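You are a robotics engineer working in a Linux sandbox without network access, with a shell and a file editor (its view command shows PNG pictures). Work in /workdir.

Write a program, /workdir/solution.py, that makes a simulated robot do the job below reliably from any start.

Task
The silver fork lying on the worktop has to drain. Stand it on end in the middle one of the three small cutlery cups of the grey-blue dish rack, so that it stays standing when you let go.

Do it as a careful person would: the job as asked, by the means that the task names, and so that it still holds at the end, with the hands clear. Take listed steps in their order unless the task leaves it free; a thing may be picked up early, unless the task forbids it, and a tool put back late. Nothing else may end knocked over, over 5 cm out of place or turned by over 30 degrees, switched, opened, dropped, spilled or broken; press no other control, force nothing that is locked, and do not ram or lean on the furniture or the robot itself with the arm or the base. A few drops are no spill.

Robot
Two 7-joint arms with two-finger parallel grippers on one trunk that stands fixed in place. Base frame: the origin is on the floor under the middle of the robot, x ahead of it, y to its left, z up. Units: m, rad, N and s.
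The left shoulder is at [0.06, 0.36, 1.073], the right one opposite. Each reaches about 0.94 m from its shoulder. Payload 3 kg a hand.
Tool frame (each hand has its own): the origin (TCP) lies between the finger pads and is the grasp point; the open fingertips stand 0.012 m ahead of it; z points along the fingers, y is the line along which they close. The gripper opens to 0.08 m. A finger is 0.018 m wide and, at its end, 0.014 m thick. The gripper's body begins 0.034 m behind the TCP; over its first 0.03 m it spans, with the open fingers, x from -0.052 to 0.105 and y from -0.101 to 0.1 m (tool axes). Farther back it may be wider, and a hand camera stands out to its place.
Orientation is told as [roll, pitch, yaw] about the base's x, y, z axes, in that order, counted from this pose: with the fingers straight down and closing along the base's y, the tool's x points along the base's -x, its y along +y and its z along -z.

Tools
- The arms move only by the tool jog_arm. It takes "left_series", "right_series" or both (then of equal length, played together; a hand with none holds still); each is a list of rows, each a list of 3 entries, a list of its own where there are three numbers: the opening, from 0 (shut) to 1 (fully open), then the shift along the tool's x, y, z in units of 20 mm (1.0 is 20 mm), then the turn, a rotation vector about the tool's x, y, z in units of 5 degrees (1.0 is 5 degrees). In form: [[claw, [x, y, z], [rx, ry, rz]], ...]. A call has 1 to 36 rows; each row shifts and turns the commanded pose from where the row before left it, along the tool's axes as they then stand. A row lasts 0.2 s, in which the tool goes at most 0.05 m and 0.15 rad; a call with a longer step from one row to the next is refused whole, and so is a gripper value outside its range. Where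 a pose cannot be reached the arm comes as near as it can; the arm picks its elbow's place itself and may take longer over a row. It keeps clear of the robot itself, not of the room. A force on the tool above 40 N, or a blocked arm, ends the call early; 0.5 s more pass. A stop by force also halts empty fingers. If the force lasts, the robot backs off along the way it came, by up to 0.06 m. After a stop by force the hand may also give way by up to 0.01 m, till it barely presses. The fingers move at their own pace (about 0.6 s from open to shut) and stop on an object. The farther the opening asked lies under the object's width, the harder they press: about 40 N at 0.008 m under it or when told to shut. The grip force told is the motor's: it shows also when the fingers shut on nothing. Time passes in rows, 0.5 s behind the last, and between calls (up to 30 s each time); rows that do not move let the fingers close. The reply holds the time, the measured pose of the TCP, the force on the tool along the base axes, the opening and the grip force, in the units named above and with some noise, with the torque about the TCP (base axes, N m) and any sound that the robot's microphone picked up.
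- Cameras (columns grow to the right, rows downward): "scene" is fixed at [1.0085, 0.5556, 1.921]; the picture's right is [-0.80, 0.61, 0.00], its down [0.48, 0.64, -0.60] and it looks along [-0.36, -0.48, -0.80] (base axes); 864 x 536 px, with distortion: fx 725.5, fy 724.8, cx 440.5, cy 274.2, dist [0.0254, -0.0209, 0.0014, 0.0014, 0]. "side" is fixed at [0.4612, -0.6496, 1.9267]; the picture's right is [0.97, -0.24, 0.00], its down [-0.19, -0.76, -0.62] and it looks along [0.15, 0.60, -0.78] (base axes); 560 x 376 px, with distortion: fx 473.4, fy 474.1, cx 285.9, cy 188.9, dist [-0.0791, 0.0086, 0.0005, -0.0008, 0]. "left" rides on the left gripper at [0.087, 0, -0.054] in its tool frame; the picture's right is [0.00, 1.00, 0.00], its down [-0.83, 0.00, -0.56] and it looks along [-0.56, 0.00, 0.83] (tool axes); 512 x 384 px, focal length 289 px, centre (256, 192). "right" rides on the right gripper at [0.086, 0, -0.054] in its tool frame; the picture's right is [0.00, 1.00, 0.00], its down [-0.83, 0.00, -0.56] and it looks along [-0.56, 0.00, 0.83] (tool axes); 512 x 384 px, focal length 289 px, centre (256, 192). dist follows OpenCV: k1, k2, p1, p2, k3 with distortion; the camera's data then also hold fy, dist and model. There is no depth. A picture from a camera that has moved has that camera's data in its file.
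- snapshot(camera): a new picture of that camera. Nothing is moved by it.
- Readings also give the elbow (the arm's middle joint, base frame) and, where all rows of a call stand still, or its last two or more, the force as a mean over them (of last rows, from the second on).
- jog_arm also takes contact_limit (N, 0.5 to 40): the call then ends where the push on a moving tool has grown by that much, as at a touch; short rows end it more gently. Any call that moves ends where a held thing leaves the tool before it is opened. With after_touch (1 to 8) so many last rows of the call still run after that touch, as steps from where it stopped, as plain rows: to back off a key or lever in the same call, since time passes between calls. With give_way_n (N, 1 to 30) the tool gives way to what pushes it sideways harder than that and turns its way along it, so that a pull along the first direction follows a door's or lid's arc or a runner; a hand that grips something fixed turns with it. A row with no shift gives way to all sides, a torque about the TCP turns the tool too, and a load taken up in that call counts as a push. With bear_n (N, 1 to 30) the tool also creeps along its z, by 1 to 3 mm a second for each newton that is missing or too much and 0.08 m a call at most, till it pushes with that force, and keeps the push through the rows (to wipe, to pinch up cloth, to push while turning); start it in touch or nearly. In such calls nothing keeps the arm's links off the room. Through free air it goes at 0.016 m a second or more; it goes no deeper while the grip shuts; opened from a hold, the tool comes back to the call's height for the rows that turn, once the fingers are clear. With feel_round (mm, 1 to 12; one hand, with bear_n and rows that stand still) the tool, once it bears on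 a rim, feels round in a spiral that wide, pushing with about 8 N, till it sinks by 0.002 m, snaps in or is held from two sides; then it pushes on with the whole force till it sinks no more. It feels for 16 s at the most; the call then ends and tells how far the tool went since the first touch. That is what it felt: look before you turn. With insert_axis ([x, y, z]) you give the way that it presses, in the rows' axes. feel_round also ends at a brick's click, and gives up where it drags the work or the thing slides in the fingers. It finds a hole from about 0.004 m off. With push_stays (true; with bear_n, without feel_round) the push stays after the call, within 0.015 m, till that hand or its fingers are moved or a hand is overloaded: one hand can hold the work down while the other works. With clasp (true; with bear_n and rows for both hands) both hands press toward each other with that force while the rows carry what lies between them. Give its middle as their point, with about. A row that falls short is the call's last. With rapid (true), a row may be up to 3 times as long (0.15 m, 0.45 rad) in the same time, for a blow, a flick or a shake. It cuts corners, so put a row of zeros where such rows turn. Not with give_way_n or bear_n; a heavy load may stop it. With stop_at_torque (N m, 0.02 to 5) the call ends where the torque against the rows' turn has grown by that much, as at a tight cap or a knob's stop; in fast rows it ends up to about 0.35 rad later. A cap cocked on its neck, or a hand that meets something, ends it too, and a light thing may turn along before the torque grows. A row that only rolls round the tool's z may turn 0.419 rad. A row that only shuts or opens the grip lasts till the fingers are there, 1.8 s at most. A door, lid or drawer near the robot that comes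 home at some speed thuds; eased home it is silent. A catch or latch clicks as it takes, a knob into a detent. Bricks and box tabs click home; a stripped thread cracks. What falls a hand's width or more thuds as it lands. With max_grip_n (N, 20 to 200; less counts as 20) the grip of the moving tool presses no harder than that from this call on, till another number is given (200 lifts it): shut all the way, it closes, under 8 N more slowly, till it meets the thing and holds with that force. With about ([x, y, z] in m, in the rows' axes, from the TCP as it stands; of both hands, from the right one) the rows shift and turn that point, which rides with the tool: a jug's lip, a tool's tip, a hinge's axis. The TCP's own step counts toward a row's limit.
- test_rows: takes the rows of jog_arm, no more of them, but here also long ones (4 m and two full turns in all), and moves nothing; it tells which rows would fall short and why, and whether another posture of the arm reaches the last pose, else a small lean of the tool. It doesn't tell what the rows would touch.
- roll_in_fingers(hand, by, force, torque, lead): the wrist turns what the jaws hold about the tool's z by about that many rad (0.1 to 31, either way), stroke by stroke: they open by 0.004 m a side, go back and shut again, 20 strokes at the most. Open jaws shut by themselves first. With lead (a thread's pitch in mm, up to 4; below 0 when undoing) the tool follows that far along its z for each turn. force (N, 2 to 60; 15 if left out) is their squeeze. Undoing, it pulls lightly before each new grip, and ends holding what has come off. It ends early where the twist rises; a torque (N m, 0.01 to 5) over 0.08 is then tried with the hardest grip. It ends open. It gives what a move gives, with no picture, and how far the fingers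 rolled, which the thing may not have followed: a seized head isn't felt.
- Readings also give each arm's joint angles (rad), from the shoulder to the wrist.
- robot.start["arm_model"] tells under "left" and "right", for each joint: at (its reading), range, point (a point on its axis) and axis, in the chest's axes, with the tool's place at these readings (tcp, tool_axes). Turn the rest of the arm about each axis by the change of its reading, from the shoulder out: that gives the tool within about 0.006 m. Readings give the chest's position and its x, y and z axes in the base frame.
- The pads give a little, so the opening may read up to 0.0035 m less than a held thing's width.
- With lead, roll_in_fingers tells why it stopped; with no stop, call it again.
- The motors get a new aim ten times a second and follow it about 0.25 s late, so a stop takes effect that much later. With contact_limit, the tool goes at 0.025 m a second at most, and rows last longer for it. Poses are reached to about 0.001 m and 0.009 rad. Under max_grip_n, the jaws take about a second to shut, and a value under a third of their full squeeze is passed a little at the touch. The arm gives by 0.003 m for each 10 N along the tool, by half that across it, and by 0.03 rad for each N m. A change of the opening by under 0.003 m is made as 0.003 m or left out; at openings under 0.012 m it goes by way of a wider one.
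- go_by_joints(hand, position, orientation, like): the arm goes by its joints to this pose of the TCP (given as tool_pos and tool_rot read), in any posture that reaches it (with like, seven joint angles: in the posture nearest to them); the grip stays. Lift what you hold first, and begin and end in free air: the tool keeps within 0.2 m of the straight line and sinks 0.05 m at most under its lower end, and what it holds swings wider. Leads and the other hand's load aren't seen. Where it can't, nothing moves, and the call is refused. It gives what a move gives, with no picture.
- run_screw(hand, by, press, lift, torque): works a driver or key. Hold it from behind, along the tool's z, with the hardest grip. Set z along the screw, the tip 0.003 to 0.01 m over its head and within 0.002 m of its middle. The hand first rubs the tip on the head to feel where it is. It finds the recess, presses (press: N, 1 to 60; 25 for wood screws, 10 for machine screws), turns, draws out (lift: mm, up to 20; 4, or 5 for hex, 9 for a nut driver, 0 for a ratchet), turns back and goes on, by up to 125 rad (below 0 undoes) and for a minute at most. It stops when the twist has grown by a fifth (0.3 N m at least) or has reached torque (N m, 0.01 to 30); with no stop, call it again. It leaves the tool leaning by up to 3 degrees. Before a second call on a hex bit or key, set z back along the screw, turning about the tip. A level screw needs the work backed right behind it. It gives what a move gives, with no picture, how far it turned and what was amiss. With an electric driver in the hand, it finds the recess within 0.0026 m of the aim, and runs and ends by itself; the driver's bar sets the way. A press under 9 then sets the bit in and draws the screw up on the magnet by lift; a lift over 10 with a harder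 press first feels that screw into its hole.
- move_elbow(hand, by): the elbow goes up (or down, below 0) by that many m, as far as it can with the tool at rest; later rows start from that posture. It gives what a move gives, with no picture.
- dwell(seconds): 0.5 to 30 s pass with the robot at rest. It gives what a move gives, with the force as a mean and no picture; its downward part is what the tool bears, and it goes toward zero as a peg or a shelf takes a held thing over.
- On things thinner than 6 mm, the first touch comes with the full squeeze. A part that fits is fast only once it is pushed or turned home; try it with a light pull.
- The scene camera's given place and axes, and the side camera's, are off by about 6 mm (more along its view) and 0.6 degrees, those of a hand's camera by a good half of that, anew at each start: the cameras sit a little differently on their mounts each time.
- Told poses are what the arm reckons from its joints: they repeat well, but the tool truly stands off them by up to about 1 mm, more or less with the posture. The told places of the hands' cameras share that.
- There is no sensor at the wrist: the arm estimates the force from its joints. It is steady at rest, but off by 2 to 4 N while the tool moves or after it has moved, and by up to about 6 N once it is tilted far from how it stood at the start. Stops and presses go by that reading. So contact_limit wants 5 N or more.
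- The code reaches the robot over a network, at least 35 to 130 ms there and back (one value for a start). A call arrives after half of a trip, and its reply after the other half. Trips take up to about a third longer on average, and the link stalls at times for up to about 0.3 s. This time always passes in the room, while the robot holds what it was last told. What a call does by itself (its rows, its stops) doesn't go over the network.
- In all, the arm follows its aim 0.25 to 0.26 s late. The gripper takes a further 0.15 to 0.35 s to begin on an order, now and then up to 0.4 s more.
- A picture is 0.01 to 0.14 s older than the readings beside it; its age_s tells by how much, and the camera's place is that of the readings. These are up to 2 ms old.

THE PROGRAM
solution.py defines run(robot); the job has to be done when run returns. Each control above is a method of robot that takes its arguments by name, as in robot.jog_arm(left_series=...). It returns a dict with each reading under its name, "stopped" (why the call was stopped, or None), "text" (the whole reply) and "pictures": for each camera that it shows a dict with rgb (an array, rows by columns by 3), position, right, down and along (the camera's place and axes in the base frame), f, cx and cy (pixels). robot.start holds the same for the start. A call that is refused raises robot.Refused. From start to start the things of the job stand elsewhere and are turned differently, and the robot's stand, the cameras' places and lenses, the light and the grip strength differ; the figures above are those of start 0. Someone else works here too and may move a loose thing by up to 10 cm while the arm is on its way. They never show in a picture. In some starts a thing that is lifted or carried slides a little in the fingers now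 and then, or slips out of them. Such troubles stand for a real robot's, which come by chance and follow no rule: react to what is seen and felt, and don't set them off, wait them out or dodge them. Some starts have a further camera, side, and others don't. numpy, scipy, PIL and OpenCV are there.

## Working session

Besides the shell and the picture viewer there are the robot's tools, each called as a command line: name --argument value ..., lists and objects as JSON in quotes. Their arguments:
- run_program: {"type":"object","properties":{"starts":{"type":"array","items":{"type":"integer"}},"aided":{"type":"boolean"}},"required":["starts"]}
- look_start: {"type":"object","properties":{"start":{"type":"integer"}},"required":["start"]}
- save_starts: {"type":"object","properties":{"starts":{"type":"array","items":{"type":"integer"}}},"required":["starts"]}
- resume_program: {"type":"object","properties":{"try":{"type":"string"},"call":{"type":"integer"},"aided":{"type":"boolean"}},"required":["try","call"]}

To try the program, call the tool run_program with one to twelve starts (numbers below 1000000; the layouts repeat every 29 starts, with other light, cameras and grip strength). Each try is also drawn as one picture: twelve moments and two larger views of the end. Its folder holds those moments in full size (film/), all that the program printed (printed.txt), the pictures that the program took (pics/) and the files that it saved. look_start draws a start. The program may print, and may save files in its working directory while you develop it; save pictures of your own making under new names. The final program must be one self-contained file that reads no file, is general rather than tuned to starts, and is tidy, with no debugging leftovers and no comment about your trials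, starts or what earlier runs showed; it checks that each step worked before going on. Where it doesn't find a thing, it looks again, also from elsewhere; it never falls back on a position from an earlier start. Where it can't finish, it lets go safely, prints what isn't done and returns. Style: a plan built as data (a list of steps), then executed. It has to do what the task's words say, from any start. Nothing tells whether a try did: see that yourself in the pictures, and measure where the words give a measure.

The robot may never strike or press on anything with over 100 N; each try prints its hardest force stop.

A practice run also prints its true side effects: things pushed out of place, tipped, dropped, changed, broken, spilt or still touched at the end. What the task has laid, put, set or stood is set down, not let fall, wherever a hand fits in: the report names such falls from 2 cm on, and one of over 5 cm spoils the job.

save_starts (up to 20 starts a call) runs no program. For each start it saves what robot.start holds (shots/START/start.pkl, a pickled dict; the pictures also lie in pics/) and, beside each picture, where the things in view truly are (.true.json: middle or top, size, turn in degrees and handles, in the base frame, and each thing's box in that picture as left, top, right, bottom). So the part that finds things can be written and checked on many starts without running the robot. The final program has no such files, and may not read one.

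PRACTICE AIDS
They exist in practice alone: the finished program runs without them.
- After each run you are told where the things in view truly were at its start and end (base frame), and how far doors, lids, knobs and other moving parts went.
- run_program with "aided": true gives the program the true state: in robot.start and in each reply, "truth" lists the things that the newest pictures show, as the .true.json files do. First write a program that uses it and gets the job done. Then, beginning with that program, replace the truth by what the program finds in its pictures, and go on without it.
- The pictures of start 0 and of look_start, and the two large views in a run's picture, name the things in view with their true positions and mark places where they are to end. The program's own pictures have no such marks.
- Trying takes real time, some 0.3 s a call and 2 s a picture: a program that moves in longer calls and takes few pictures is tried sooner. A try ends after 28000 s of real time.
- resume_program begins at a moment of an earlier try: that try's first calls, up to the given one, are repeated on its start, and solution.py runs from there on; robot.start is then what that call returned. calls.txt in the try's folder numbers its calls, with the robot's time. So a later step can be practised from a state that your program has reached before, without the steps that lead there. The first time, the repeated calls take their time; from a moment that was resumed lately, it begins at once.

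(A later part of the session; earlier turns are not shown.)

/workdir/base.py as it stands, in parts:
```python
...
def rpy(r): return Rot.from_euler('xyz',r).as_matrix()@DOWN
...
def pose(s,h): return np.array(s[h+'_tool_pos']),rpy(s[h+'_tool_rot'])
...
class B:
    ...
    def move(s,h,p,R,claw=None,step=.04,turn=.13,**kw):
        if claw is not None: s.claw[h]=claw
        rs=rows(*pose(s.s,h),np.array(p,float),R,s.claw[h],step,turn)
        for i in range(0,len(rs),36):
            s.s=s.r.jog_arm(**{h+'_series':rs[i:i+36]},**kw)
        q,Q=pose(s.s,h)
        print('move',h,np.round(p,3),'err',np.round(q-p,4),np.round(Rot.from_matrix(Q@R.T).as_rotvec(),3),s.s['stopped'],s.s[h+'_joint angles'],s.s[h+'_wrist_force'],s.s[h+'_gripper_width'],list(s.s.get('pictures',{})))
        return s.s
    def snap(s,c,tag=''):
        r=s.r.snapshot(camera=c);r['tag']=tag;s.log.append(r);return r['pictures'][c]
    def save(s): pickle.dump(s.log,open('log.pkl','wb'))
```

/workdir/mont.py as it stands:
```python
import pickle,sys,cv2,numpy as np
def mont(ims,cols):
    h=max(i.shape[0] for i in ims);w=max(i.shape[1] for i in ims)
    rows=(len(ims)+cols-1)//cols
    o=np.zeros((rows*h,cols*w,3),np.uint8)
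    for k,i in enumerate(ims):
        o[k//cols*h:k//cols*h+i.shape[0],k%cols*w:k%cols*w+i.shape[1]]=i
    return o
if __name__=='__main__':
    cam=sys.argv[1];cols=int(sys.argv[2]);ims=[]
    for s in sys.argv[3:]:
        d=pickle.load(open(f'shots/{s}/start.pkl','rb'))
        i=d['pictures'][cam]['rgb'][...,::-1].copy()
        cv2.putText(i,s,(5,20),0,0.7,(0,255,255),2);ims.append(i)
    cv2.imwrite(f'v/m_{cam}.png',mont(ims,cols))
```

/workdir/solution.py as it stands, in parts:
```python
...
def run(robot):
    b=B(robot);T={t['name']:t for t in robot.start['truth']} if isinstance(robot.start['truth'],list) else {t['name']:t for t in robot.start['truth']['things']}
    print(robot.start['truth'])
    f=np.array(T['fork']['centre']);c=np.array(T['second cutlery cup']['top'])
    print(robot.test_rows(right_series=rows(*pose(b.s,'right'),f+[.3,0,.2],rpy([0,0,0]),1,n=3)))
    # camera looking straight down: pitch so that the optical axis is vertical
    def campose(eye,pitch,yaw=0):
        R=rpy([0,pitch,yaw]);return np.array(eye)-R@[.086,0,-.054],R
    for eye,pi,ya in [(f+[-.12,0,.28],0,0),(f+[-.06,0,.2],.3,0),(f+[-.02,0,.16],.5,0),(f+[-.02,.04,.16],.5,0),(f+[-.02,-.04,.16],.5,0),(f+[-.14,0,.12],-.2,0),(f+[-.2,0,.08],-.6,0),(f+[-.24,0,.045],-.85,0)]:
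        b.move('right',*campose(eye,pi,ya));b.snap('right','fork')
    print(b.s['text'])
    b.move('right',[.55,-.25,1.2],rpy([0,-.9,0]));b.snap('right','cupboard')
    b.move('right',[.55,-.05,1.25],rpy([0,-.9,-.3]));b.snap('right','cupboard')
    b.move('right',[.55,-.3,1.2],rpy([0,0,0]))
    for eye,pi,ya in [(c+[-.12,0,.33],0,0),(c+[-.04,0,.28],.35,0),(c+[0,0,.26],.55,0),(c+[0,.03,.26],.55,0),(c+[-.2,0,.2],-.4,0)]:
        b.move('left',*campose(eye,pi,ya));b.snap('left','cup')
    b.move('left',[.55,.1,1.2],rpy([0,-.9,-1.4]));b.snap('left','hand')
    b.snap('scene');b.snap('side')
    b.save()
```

View /workdir/v/a.png

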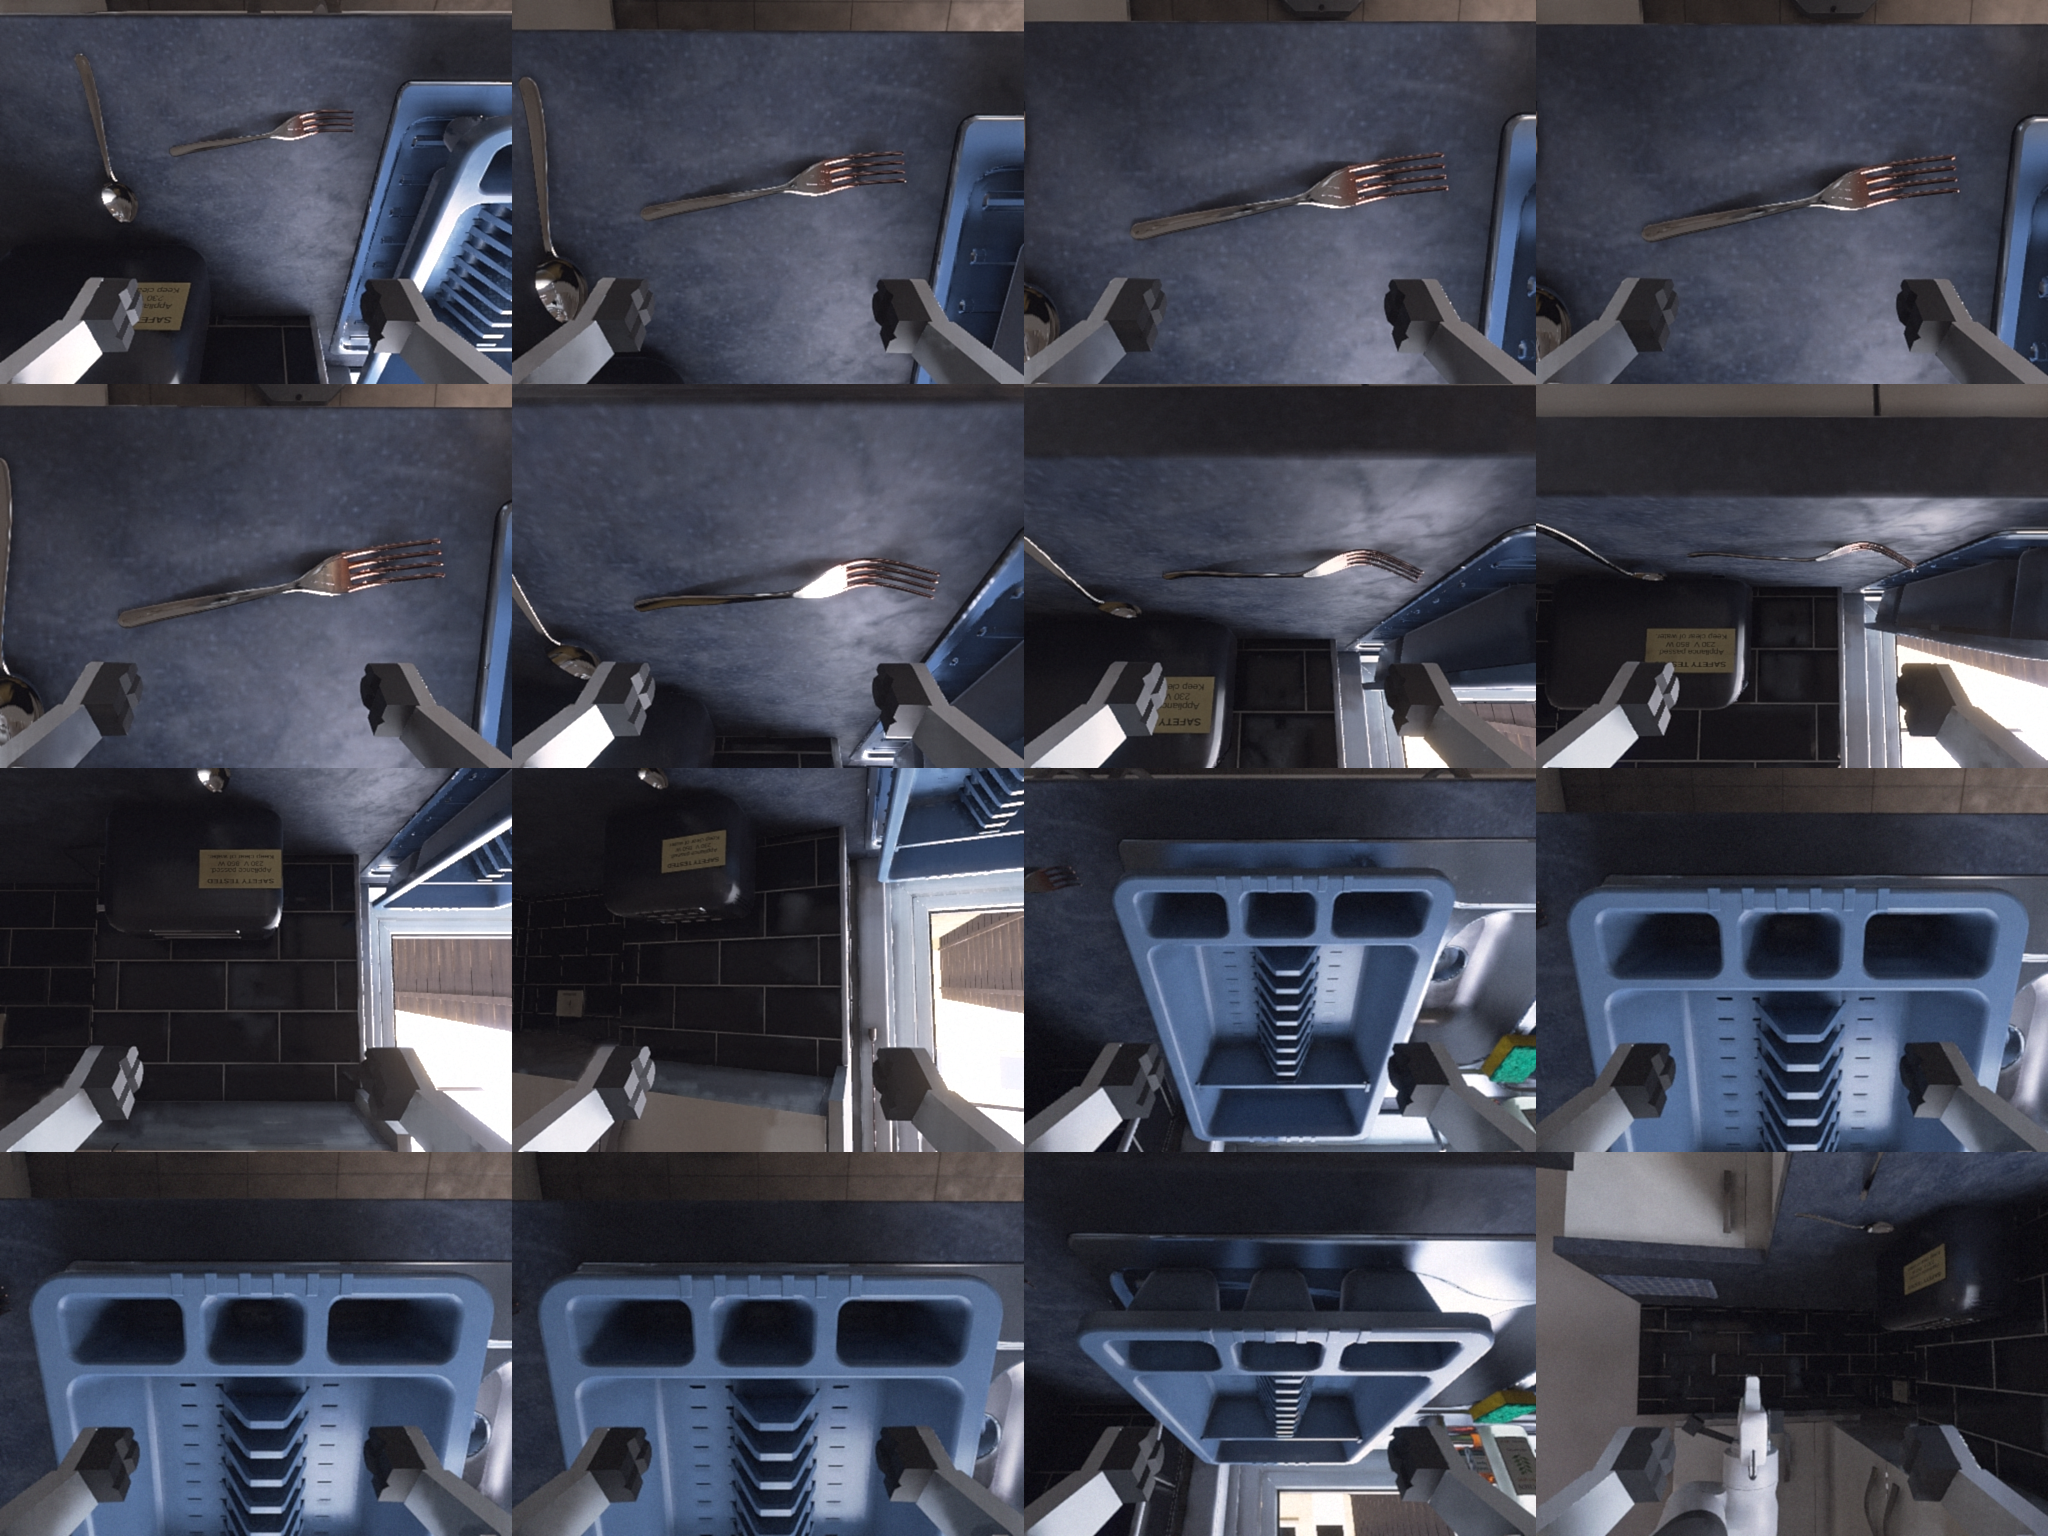

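```bash
cd /workdir; cat > geo.py <<'E'
import numpy as np,cv2,pickle
def proj(c,P):
    d=np.asarray(P)-c['position'];z=d@c['along'];x=d@c['right']/z;y=d@c['down']/z
    if 'dist' in c:
        k1,k2,p1,p2,k3=c['dist'];r=x*x+y*y;g=1+k1*r+k2*r*r+k3*r**3
        x,y=x*g+2*p1*x*y+p2*(r+2*x*x),y*g+p1*(r+2*y*y)+2*p2*x*y
    return np.stack([c['f']*x+c['cx'],c.get('fy',c['f'])*y+c['cy']],-1)
def ray(c,u,v):
    d=np.array(c['along'])+(u-c['cx'])/c['f']*np.array(c['right'])+(v-c['cy'])/c['f']*np.array(c['down']);return d/np.linalg.norm(d)
def tri(obs):
    A=np.zeros((3,3));b=np.zeros(3)
    for c,u,v in obs:
        d=ray(c,u,v);M=np.eye(3)-np.outer(d,d);A+=M;b+=M@c['position']
    return np.linalg.solve(A,b)
def hit(c,u,v,ax,val):
    d=ray(c,u,v);return c['position']+d*(val-c['position'][ax])/d[ax]
def samp(c,P,gamma=1):
    uv=(proj(c,P)-.5).astype(np.float32);im=cv2.remap(c['rgb'],uv[...,0],uv[...,1],cv2.INTER_CUBIC)
    return (255*(im/255.)**gamma).astype(np.uint8)[...,::-1].copy()
def load(p): return [list(r['pictures'].values())[0] for r in pickle.load(open(p,'rb'))]
E
python3 - <<'E'
from geo import *
from mont import mont
C=load('runs/003_start4/log.pkl')
f=np.array([.704,-.139,.9]);a=np.radians(103);u=np.array([np.cos(a),np.sin(a),0]);w=np.array([-u[1],u[0],0]);Z=np.array([0,0,1.])
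S=np.arange(-.11,.11,.000125);ims=[]
def grid(im,v0):
    for s in np.arange(-.1,.11,.01):
        x=int((s+.11)/.000125);cv2.line(im,(x,0),(x,12),(0,255,255),1);cv2.putText(im,str(int(round(s*1000))),(x-10,24),0,.4,(0,255,255))
    for v in np.arange(-.03,.031,.005):
        y=int((v0-v)/.000125);cv2.line(im,(0,y),(25,y),(0,255,255),1);cv2.putText(im,str(int(round(v*1000))),(28,y+4),0,.4,(0,255,255))
        for x in range(0,im.shape[1],20):
            if 0<=y<im.shape[0]: im[y,x]=(0,255,0)
    return im
for k in (6,7):
    H=np.arange(.03,-.005,-.000125)
    ims.append(grid(samp(C[k],f+S[None,:,None]*u+H[:,None,None]*Z,.7),.03))
prof=np.interp(S,[-.0975,-.06,-.03,0,.015,.03,.045,.06,.08,.0975],[.002,.005,.008,.011,.011,.006,.002,.003,.011,.021])
for k in (2,4):
    H=np.arange(.0175,-.0175,-.000125)
    ims.append(grid(samp(C[k],f+S[None,:,None]*u+H[:,None,None]*w+prof[None,:,None]*Z,.7),.0175))
cv2.imwrite('v/a.png',mont(ims,1))
c=np.array([.698,.176,.988]);X=np.arange(-.07,.07,.00025);Y=np.arange(-.2,.2,.00025);ims=[]
for k in (10,11):
    im=samp(C[k],c+X[:,None,None]*np.array([1,0,0])+Y[None,:,None]*np.array([0,1,0]),.7)
    for s in np.arange(-.19,.2,.01):
        x=int((s+.2)/.00025);cv2.putText(im,str(int(round(s*100))),(x-8,24),0,.4,(0,255,255))
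        for v in np.arange(-.06,.07,.01):
            y=int((v+.07)/.00025);cv2.circle(im,(x,y),1,(0,255,0),-1);cv2.putText(im,str(int(round(v*100))),(2,y+4),0,.4,(0,255,255))
    ims.append(im)
cv2.imwrite('v/b.png',mont(ims,1))
print('cupboard',tri([(C[8],397,368),(C[9],317,345)]), 'wall',hit(C[8],357,88,2,.9),'edge',hit(C[1],256,30,2,.9))
E
```

```text
cupboard [ 0.86484053 -0.05804477  1.38296941] wall [ 1.05146832 -0.03396464  0.9       ] edge [ 0.59831401 -0.1366891   0.9       ]
```

View /workdir/v/a.png

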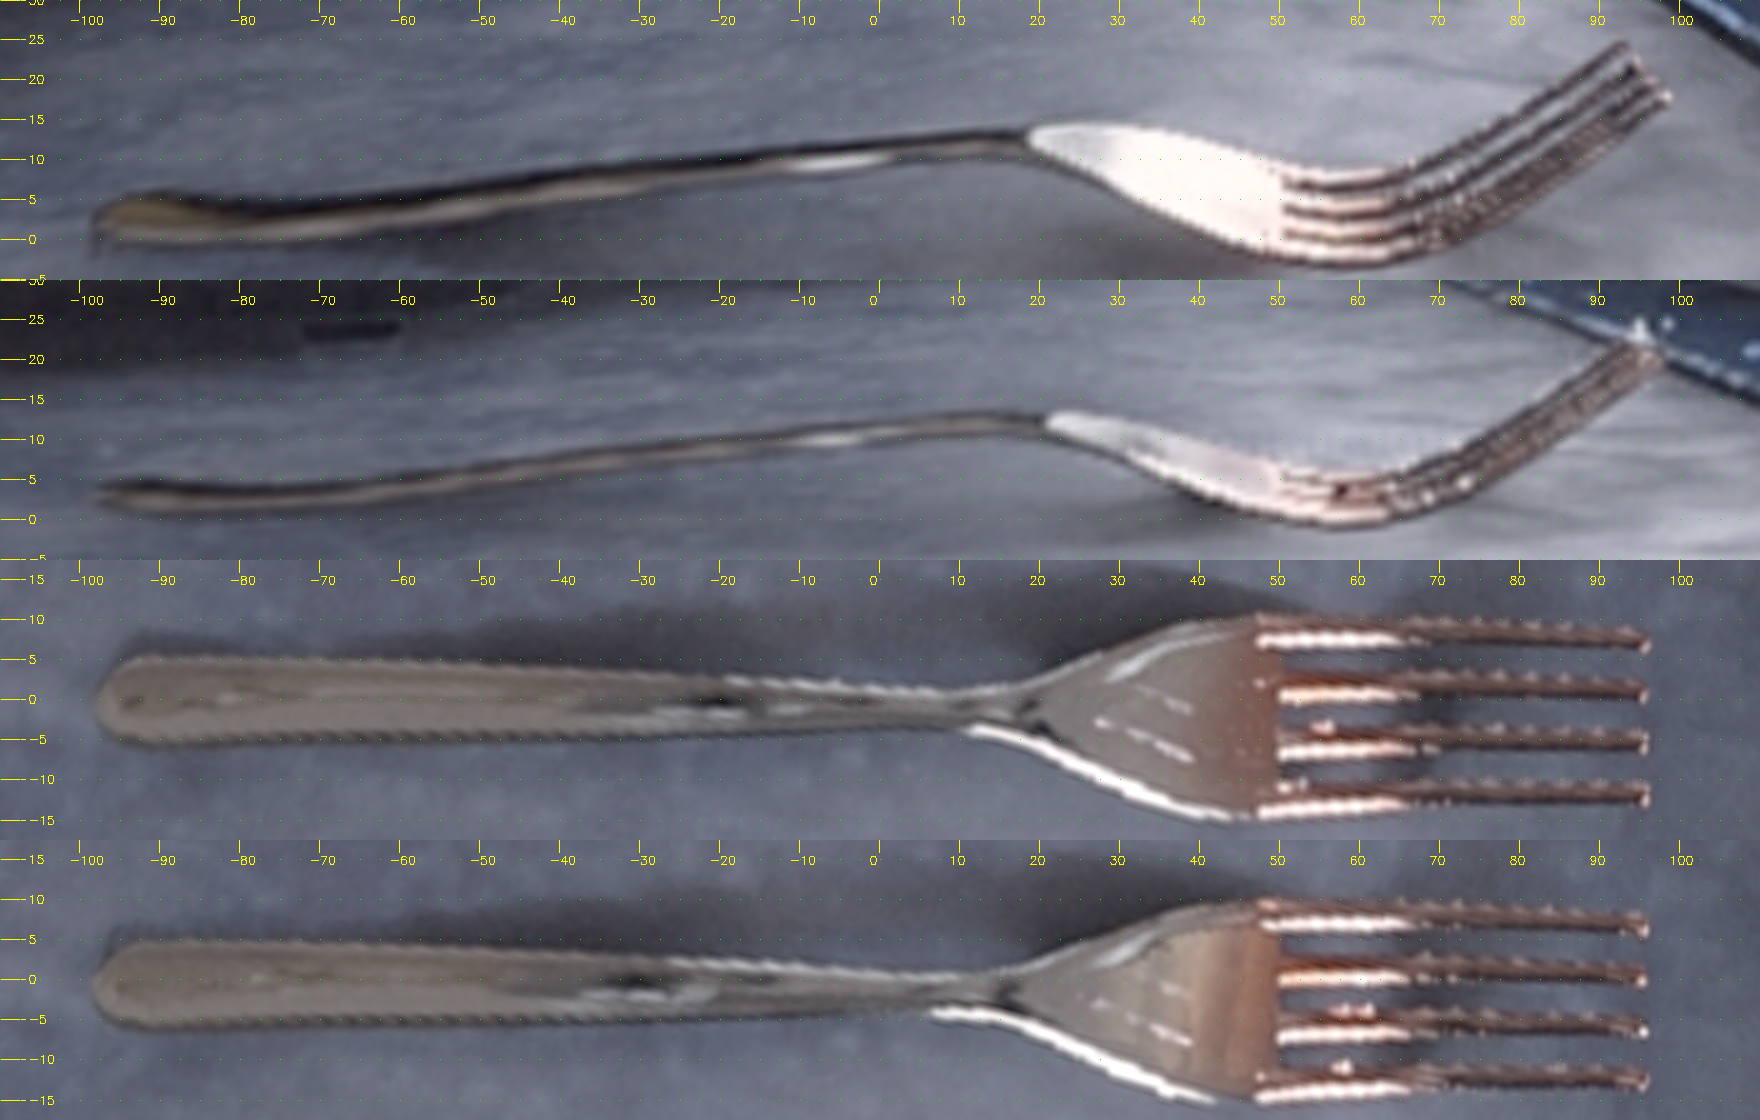

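View /workdir/v/b.png

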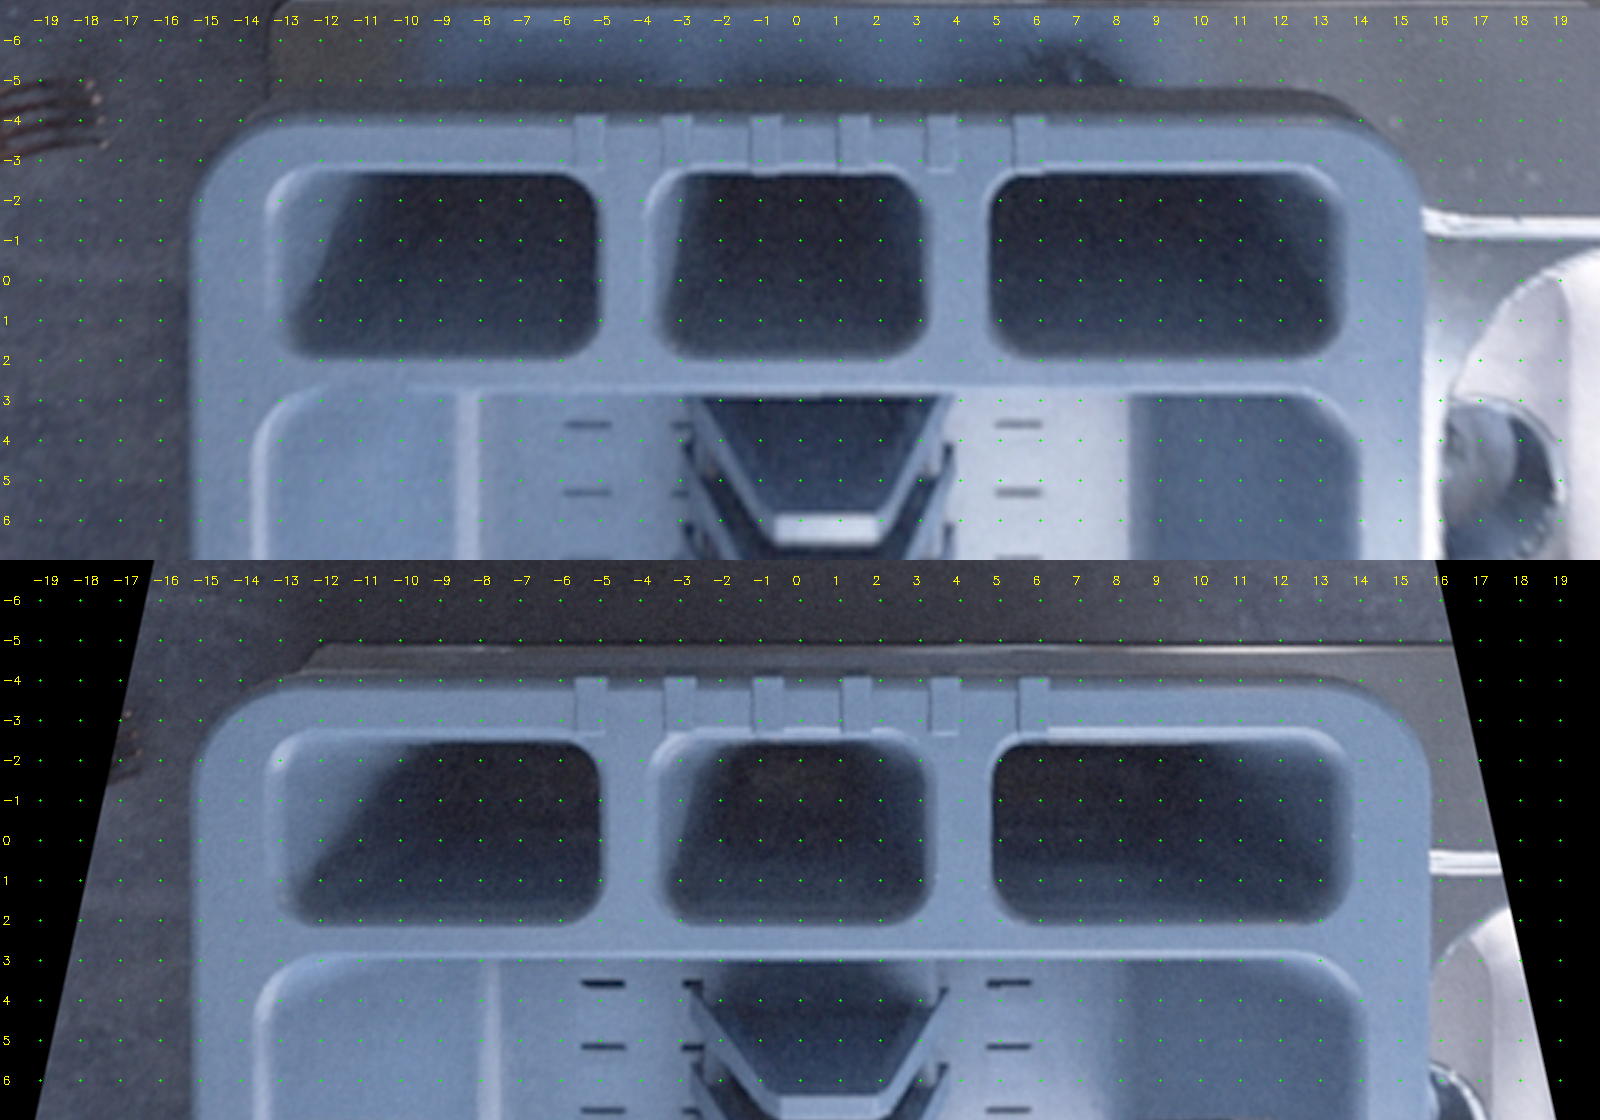

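```bash
cd /workdir; cat base.py > solution.py; cat >> solution.py <<'E'
def run(robot):
    b=B(robot);T={t['name']:t for t in robot.start['truth']}
    f=np.array(T['fork']['centre']);c=np.array(T['second cutlery cup']['top']);ya=np.radians(T['fork']['yaw'])
    def look(eye,at,up=(0,0,-1)):
        a=np.array(at)-eye;a/=np.linalg.norm(a);r=np.cross(a,up);r/=np.linalg.norm(r);d=np.cross(a,r)
        Rc=np.array([[0,1,0],[-.827,0,-.562],[-.562,0,.827]]).T
        R=np.array([r,d,a]).T@Rc.T
        return np.array(eye)-R@[.087,0,-.054],R
    b.move('right',[.55,-.15,1.1],rpy([0,0,0]))
    b.move('left',*look(np.array([.55,.17,1.2]),[.55,-.15,1.19]))
    for y in (0,np.pi/2,np.pi*.999):
        s=b.move('right',[.55,-.15,1.1],rpy([0,0,y]));b.snap('left',s)
    b.move('right',[.55,-.15,1.1],rpy([0,0,np.pi/2]))
    u=np.array([np.cos(ya),np.sin(ya),0]);th=np.radians(15)
    R=rpy([0,-th,ya]);g=f-.045*u;g[2]=.9
    p=g-.007*R[:,2];p[2]=.9+.0015+.012*np.cos(th)+.009*np.sin(th)
    b.move('right',p+[0,0,.06],R,.4);b.snap('right',b.s)
    b.move('right',p+[0,0,.01],R,.4)
    s=b.move('right',p-[0,0,.008],R,.4,step=.002,contact_limit=6);print(s['text'])
    b.move('right',p,R);b.snap('right',b.s)
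    s=b.move('right',p,R,0);print(s['text']);b.snap('right',b.s)
    b.move('right',p+[0,0,.12],R,0);b.snap('right',b.s)
    az=np.radians(40);R2=rpy([0,-th-np.pi/2+np.radians(5),az])
    tip=R.T@(f+.097*u+[0,0,.0105]-p)
    b.move('right',p+[0,0,.24],R2,0);b.snap('right',b.s)
    b.move('left',*look(c+[-.13,.2,.2],c+[0,0,.13]));b.snap('left',b.s)
    q=c+[0,0,.11]-R2@tip
    b.move('right',q,R2);b.snap('right',b.s);b.snap('left',b.s)
    b.move('right',q-[0,0,.09],R2,step=.015);b.snap('right',b.s);b.snap('left',b.s)
    s=b.move('right',q-[0,0,.125],R2,step=.003,contact_limit=5);print(s['text']);b.snap('left',b.s)
    p,R2=pose(s,'right');print(p+R2@tip, s['truth'][0])
    b.move('right',p,R2,.3);b.snap('left',b.s);print(b.log[-1]['truth'][0])
    b.move('right',p,R2,1);b.move('right',p-.08*R2[:,2],R2,step=.02);b.snap('left',b.s);b.snap('right',b.s);print(b.log[-1]['truth'][0])
    b.save()
E
```

```text
(no output)
```

run_program --starts '[4]' --aided true

```text
start 4: the program ran to its end; ended at 43 s after 39 calls; force stops 2, the hardest at 52 N; side effects: none; picture: runs/004_start4/film.png
truly, at the start (base frame, m): fork middle [0.704, -0.139, 0.911], turned 103.0 degrees; second cutlery cup top [0.698, 0.176, 0.903], turned -90.0 degrees; spoon middle [0.72, -0.3, 0.909], turned 0.0 degrees; toaster middle [0.932, -0.345, 0.993], turned -90.0 degrees; dish rack middle [0.904, 0.182, 0.943], turned -90.0 degrees; toaster lever middle [0.932, -0.396, 1.011], slid to -0.0 (shut 0.0, open 0.056); waste knob middle [0.699, 0.501, 0.91], turned to 70.0 degrees (shut 0.0, open 70.0)
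truly, at the end (base frame, m): fork middle [0.743, -0.011, 0.968], turned 101.0 degrees; second cutlery cup top [0.698, 0.177, 0.903], turned -90.0 degrees; spoon middle [0.72, -0.3, 0.909], turned 0.0 degrees; waste knob middle [0.699, 0.501, 0.91], turned to 70.0 degrees (shut 0.0, open 70.0); dish rack middle [0.904, 0.182, 0.943], turned -90.0 degrees; toaster middle [0.932, -0.345, 0.993], turned -90.0 degrees; toaster lever middle [0.932, -0.396, 1.011], slid to -0.0 (shut 0.0, open 0.056)
truly, parts that move: toaster lever slides from 0 (shut) to 56 (open) mm: -0 at the start, -0 to -0 on the way, -0 at the end; waste knob turns from 0 (shut) to 70 (open) degrees: 70 at the start, 70 to 70 on the way, 70 at the end; right pan cupboard door turns from 0 (shut) to 88 (open) degrees: 0 at the start, 0 to 0 on the way, 0 at the end
manded pose is now the measured one [0.061, 0.506, 0.424, 1.948, 2.768, 0.911, -3.149] [-0.7, -0.1, 4.5] 0.0089 []
move right [0.693 0.172 0.744] err [ 0.0156 -0.1762  0.2719] [-0.08   0.023  0.   ] stopped in row 2 (right hand): the force on the tool changed by as much as was asked; the commanded pose now lies on the row's line, as far along as the tool got [0.058, 0.504, 0.421, 1.962, 2.782, 0.941, -3.147] [-1.7, -0.4, 3.9] 0.0089 []
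t: 36.7
left_tool_pos: [0.6238, 0.2911, 1.1171]
left_tool_rot: [0.005, -0.689, -0.998]
left_wrist_force: [-0.1, -0.3, -0.5]
left_torque: [0.32, -0.14, 0.08]
left_gripper_width: 0.08
left_grasp_force: 0.0
left_joint angles: [0.155, -0.126, -0.141, 2.229, 0.808, 0.789, -1.499]
left_elbow: [0.1029, 0.3648, 1.3969]
right_tool_pos: [0.7086, -0.0044, 1.0161]
right_tool_rot: [-2.726, -1.456, -2.855]
right_wrist_force: [-1.7, -0.4, 3.9]
right_torque: [-0.49, -0.17, -0.27]
right_gripper_width: 0.0089
right_grasp_force: 36.0
right_joint angles: [0.058, 0.504, 0.421, 1.962, 2.782, 0.941, -3.147]
right_elbow: [0.2759, -0.314, 1.313]
right joints allow a turn about the tool's z of: [6.283, -0.524]
chest position: [0.0, -0.0, 1.073]
chest axes: [[1.0, 0.0, 0.0001], [0.0, 1.0, 0.0], [-0.0001, 0.0, 1.0]]
stops so far: 2, the hardest at 52 N
stopped in row 2 (right hand): the force on the tool changed by as much as was asked; the commanded pose now lies on the row's line, as far along as the tool got
[0.71691624 0.01124556 1.15894548] {'name': 'fork', 'centre': [0.716, 0.004, 1.061], 'size': [0.195, 0.025, 0.022], 'yaw': 55.0, 'tilt': 81, 'foot_top_z': [0.963, 1.16], 'handles': [[0.716, 0.003, 1.034]]}
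move right [ 0.709 -0.004  1.016] err [0.0001 0.     0.    ] [-0.001  0.002 -0.001] None [0.058, 0.504, 0.421, 1.96, 2.782, 0.939, -3.145] [-2.1, -0.2, 0.7] 0.0238 []
{'name': 'fork', 'centre': [0.743, -0.014, 0.971], 'size': [0.195, 0.025, 0.022], 'yaw': 100.0, 'tilt': 34, 'foot_top_z': [0.907, 1.035], 'handles': [[0.747, -0.035, 0.953]]}
move right [ 0.709 -0.004  1.016] err [-0.0004  0.0005  0.0002] [ 0.002 -0.001 -0.001] None [0.059, 0.504, 0.421, 1.962, 2.784, 0.944, -3.147] [-1.6, -0.5, 2.5] 0.0798 []
move right [ 0.648 -0.056  1.008] err [0.004  0.0052 0.01  ] [ 0.019 -0.02  -0.001] None [-0.003, 0.332, 0.415, 2.243, 2.777, 1.103, -3.11] [7.6, 7.8, 18.4] 0.0798 []
{'name': 'fork', 'centre': [0.743, -0.011, 0.968], 'size': [0.195, 0.025, 0.022], 'yaw': 101.0, 'tilt': 40, 'foot_top_z': [0.897, 1.039], 'handles': [[0.747, -0.029, 0.948]]}
```

```bash
cd /workdir; grep -a '^move' runs/004_start4/printed.txt | cut -c1-260 | head -16; python3 - <<'E'
from geo import *
from mont import mont
from base import *
L=pickle.load(open('runs/004_start4/log.pkl','rb'));C=load('runs/004_start4/log.pkl')
ims=[]
for k,ax in ((0,0),(1,1),(2,0)):
    p,R=pose(L[k]['tag'],'right');A=np.arange(-.14,.14,.0005);Z=np.arange(-.26,.03,.0005)
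    im=samp(C[k],p+A[None,:,None]*R[:,ax]+Z[:,None,None]*R[:,2],.5)
    for a in np.arange(-.12,.14,.02):
        x=int((a+.14)/.0005);cv2.putText(im,str(int(round(a*100))),(x-8,14),0,.4,(0,255,255))
        for z in np.arange(-.24,.03,.02):
            y=int((z+.26)/.0005);cv2.circle(im,(x,y),1,(0,255,0),-1);cv2.putText(im,str(int(round(z*100))),(2,y+4),0,.4,(0,255,255))
    ims.append(im);print(R.T@(C[k]['position']-p))
cv2.imwrite('v/a.png',mont(ims,3))
cv2.imwrite('v/b.png',mont([c['rgb'][...,::-1] for c in C[3:11]],4))
E
```

```text
move right [ 0.55 -0.15  1.1 ] err [-0.0001  0.     -0.0002] [-0.002  0.    -0.002] None [0.227, -0.066, 0.176, 2.07, 0.01, 1.136, 0.398] [0.4, -1.1, 0.6] 0.08 []
move left [0.55  0.075 1.239] err [-0.0002  0.0007  0.0005] [ 0.001 -0.004 -0.003] None [0.344, -0.168, -0.047, 2.033, 0.995, 1.161, -1.649] [0.3, -0.1, 2.1] 0.08 []
move right [ 0.55 -0.15  1.1 ] err [ 0.     -0.0001 -0.0001] [0. 0. 0.] None [0.225, -0.066, 0.175, 2.07, 0.012, 1.136, 0.396] [0.7, -0.2, 0.2] 0.08 []
move right [ 0.55 -0.15  1.1 ] err [ 0.0004  0.0002 -0.0004] [-0.002  0.003  0.   ] None [0.265, -0.061, 0.138, 2.065, 0.009, 1.141, -1.171] [0.5, -1.2, 0.8] 0.08 []
move right [ 0.55 -0.15  1.1 ] err [ 0.0004 -0.0004  0.0001] [ 0.007 -0.005 -0.   ] None [0.304, -0.068, 0.096, 2.075, 0.012, 1.127, -2.742] [0.2, -0.2, 0.5] 0.08 []
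move right [ 0.55 -0.15  1.1 ] err [0.0002 0.0003 0.0001] [-0.002  0.    -0.005] None [0.26, -0.065, 0.141, 2.068, 0.007, 1.138, -1.166] [1.0, -0.3, 0.3] 0.08 []
move right [ 0.715 -0.185  0.975] err [-0.0002  0.0003  0.0002] [-0.     0.001  0.008] None [0.101, 0.494, 0.12, 1.639, 0.239, 1.035, -1.723] [-0.5, -0.4, 0.1] 0.0316 []
move right [ 0.715 -0.185  0.925] err [ 0.0002 -0.0001 -0.0007] [ 0.     0.    -0.004] None [0.101, 0.559, 0.124, 1.676, 0.244, 0.93, -1.737] [-0.4, -0.7, 1.8] 0.0316 []
move right [ 0.715 -0.185  0.907] err [ 0.0002 -0.0001  0.0069] [-0.002 -0.    -0.004] stopped in row 9 (right hand): the force on the tool changed by as much as was asked; the commanded pose now lies on the row's line, as far along as the tool got [0.099, 0.5
move right [ 0.715 -0.185  0.915] err [ 0.0004 -0.0004 -0.0002] [-0.002 -0.     0.005] None [0.098, 0.572, 0.127, 1.677, 0.243, 0.916, -1.745] [-0.4, 0.1, 1.1] 0.0316 []
move right [ 0.715 -0.185  0.915] err [-0.0007  0.     -0.0002] [-0.002 -0.    -0.004] None [0.101, 0.569, 0.127, 1.682, 0.243, 0.911, -1.737] [0.1, -0.1, 0.8] 0.0089 []
move right [ 0.715 -0.185  1.035] err [ 0.0011 -0.001   0.0001] [0.001 0.004 0.002] None [0.082, 0.44, 0.138, 1.567, 0.225, 1.157, -1.684] [0.7, 0.3, 0.0] 0.0089 []
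move right [ 0.715 -0.185  1.155] err [-0.0009  0.0008 -0.    ] [ 0.004 -0.006 -0.004] None [-0.216, 0.122, 0.374, 2.15, 2.482, 0.991, -2.684] [-1.1, 0.2, -1.5] 0.0089 []
move left [0.623 0.291 1.117] err [0.0004 0.0005 0.0003] [-0.001 -0.005  0.001] None [0.155, -0.126, -0.143, 2.229, 0.81, 0.789, -1.499] [0.1, 0.4, 0.7] 0.08 []
move right [0.693 0.172 0.869] err [ 0.0116 -0.186   0.1504] [ 0.004 -0.004 -0.004] stopped in row 8 (right hand): the force on the tool passed its limit at 40 N (the readings are from after the stop); the commanded pose is now the measured one [0.019, 0.504, 
move right [0.693 0.172 0.779] err [ 0.0149 -0.1723  0.236 ] [-0.101  0.029  0.011] stopped in row 4 (right hand): the force on the tool passed its limit at 52 N (the readings are from after the stop); the commanded pose is now the measured one [0.061, 0.506, 
[ 0.0009  0.3191 -0.1001]
[-0.3185988   0.00143818 -0.10103354]
[-0.00184796 -0.32008517 -0.0976723 ]
```

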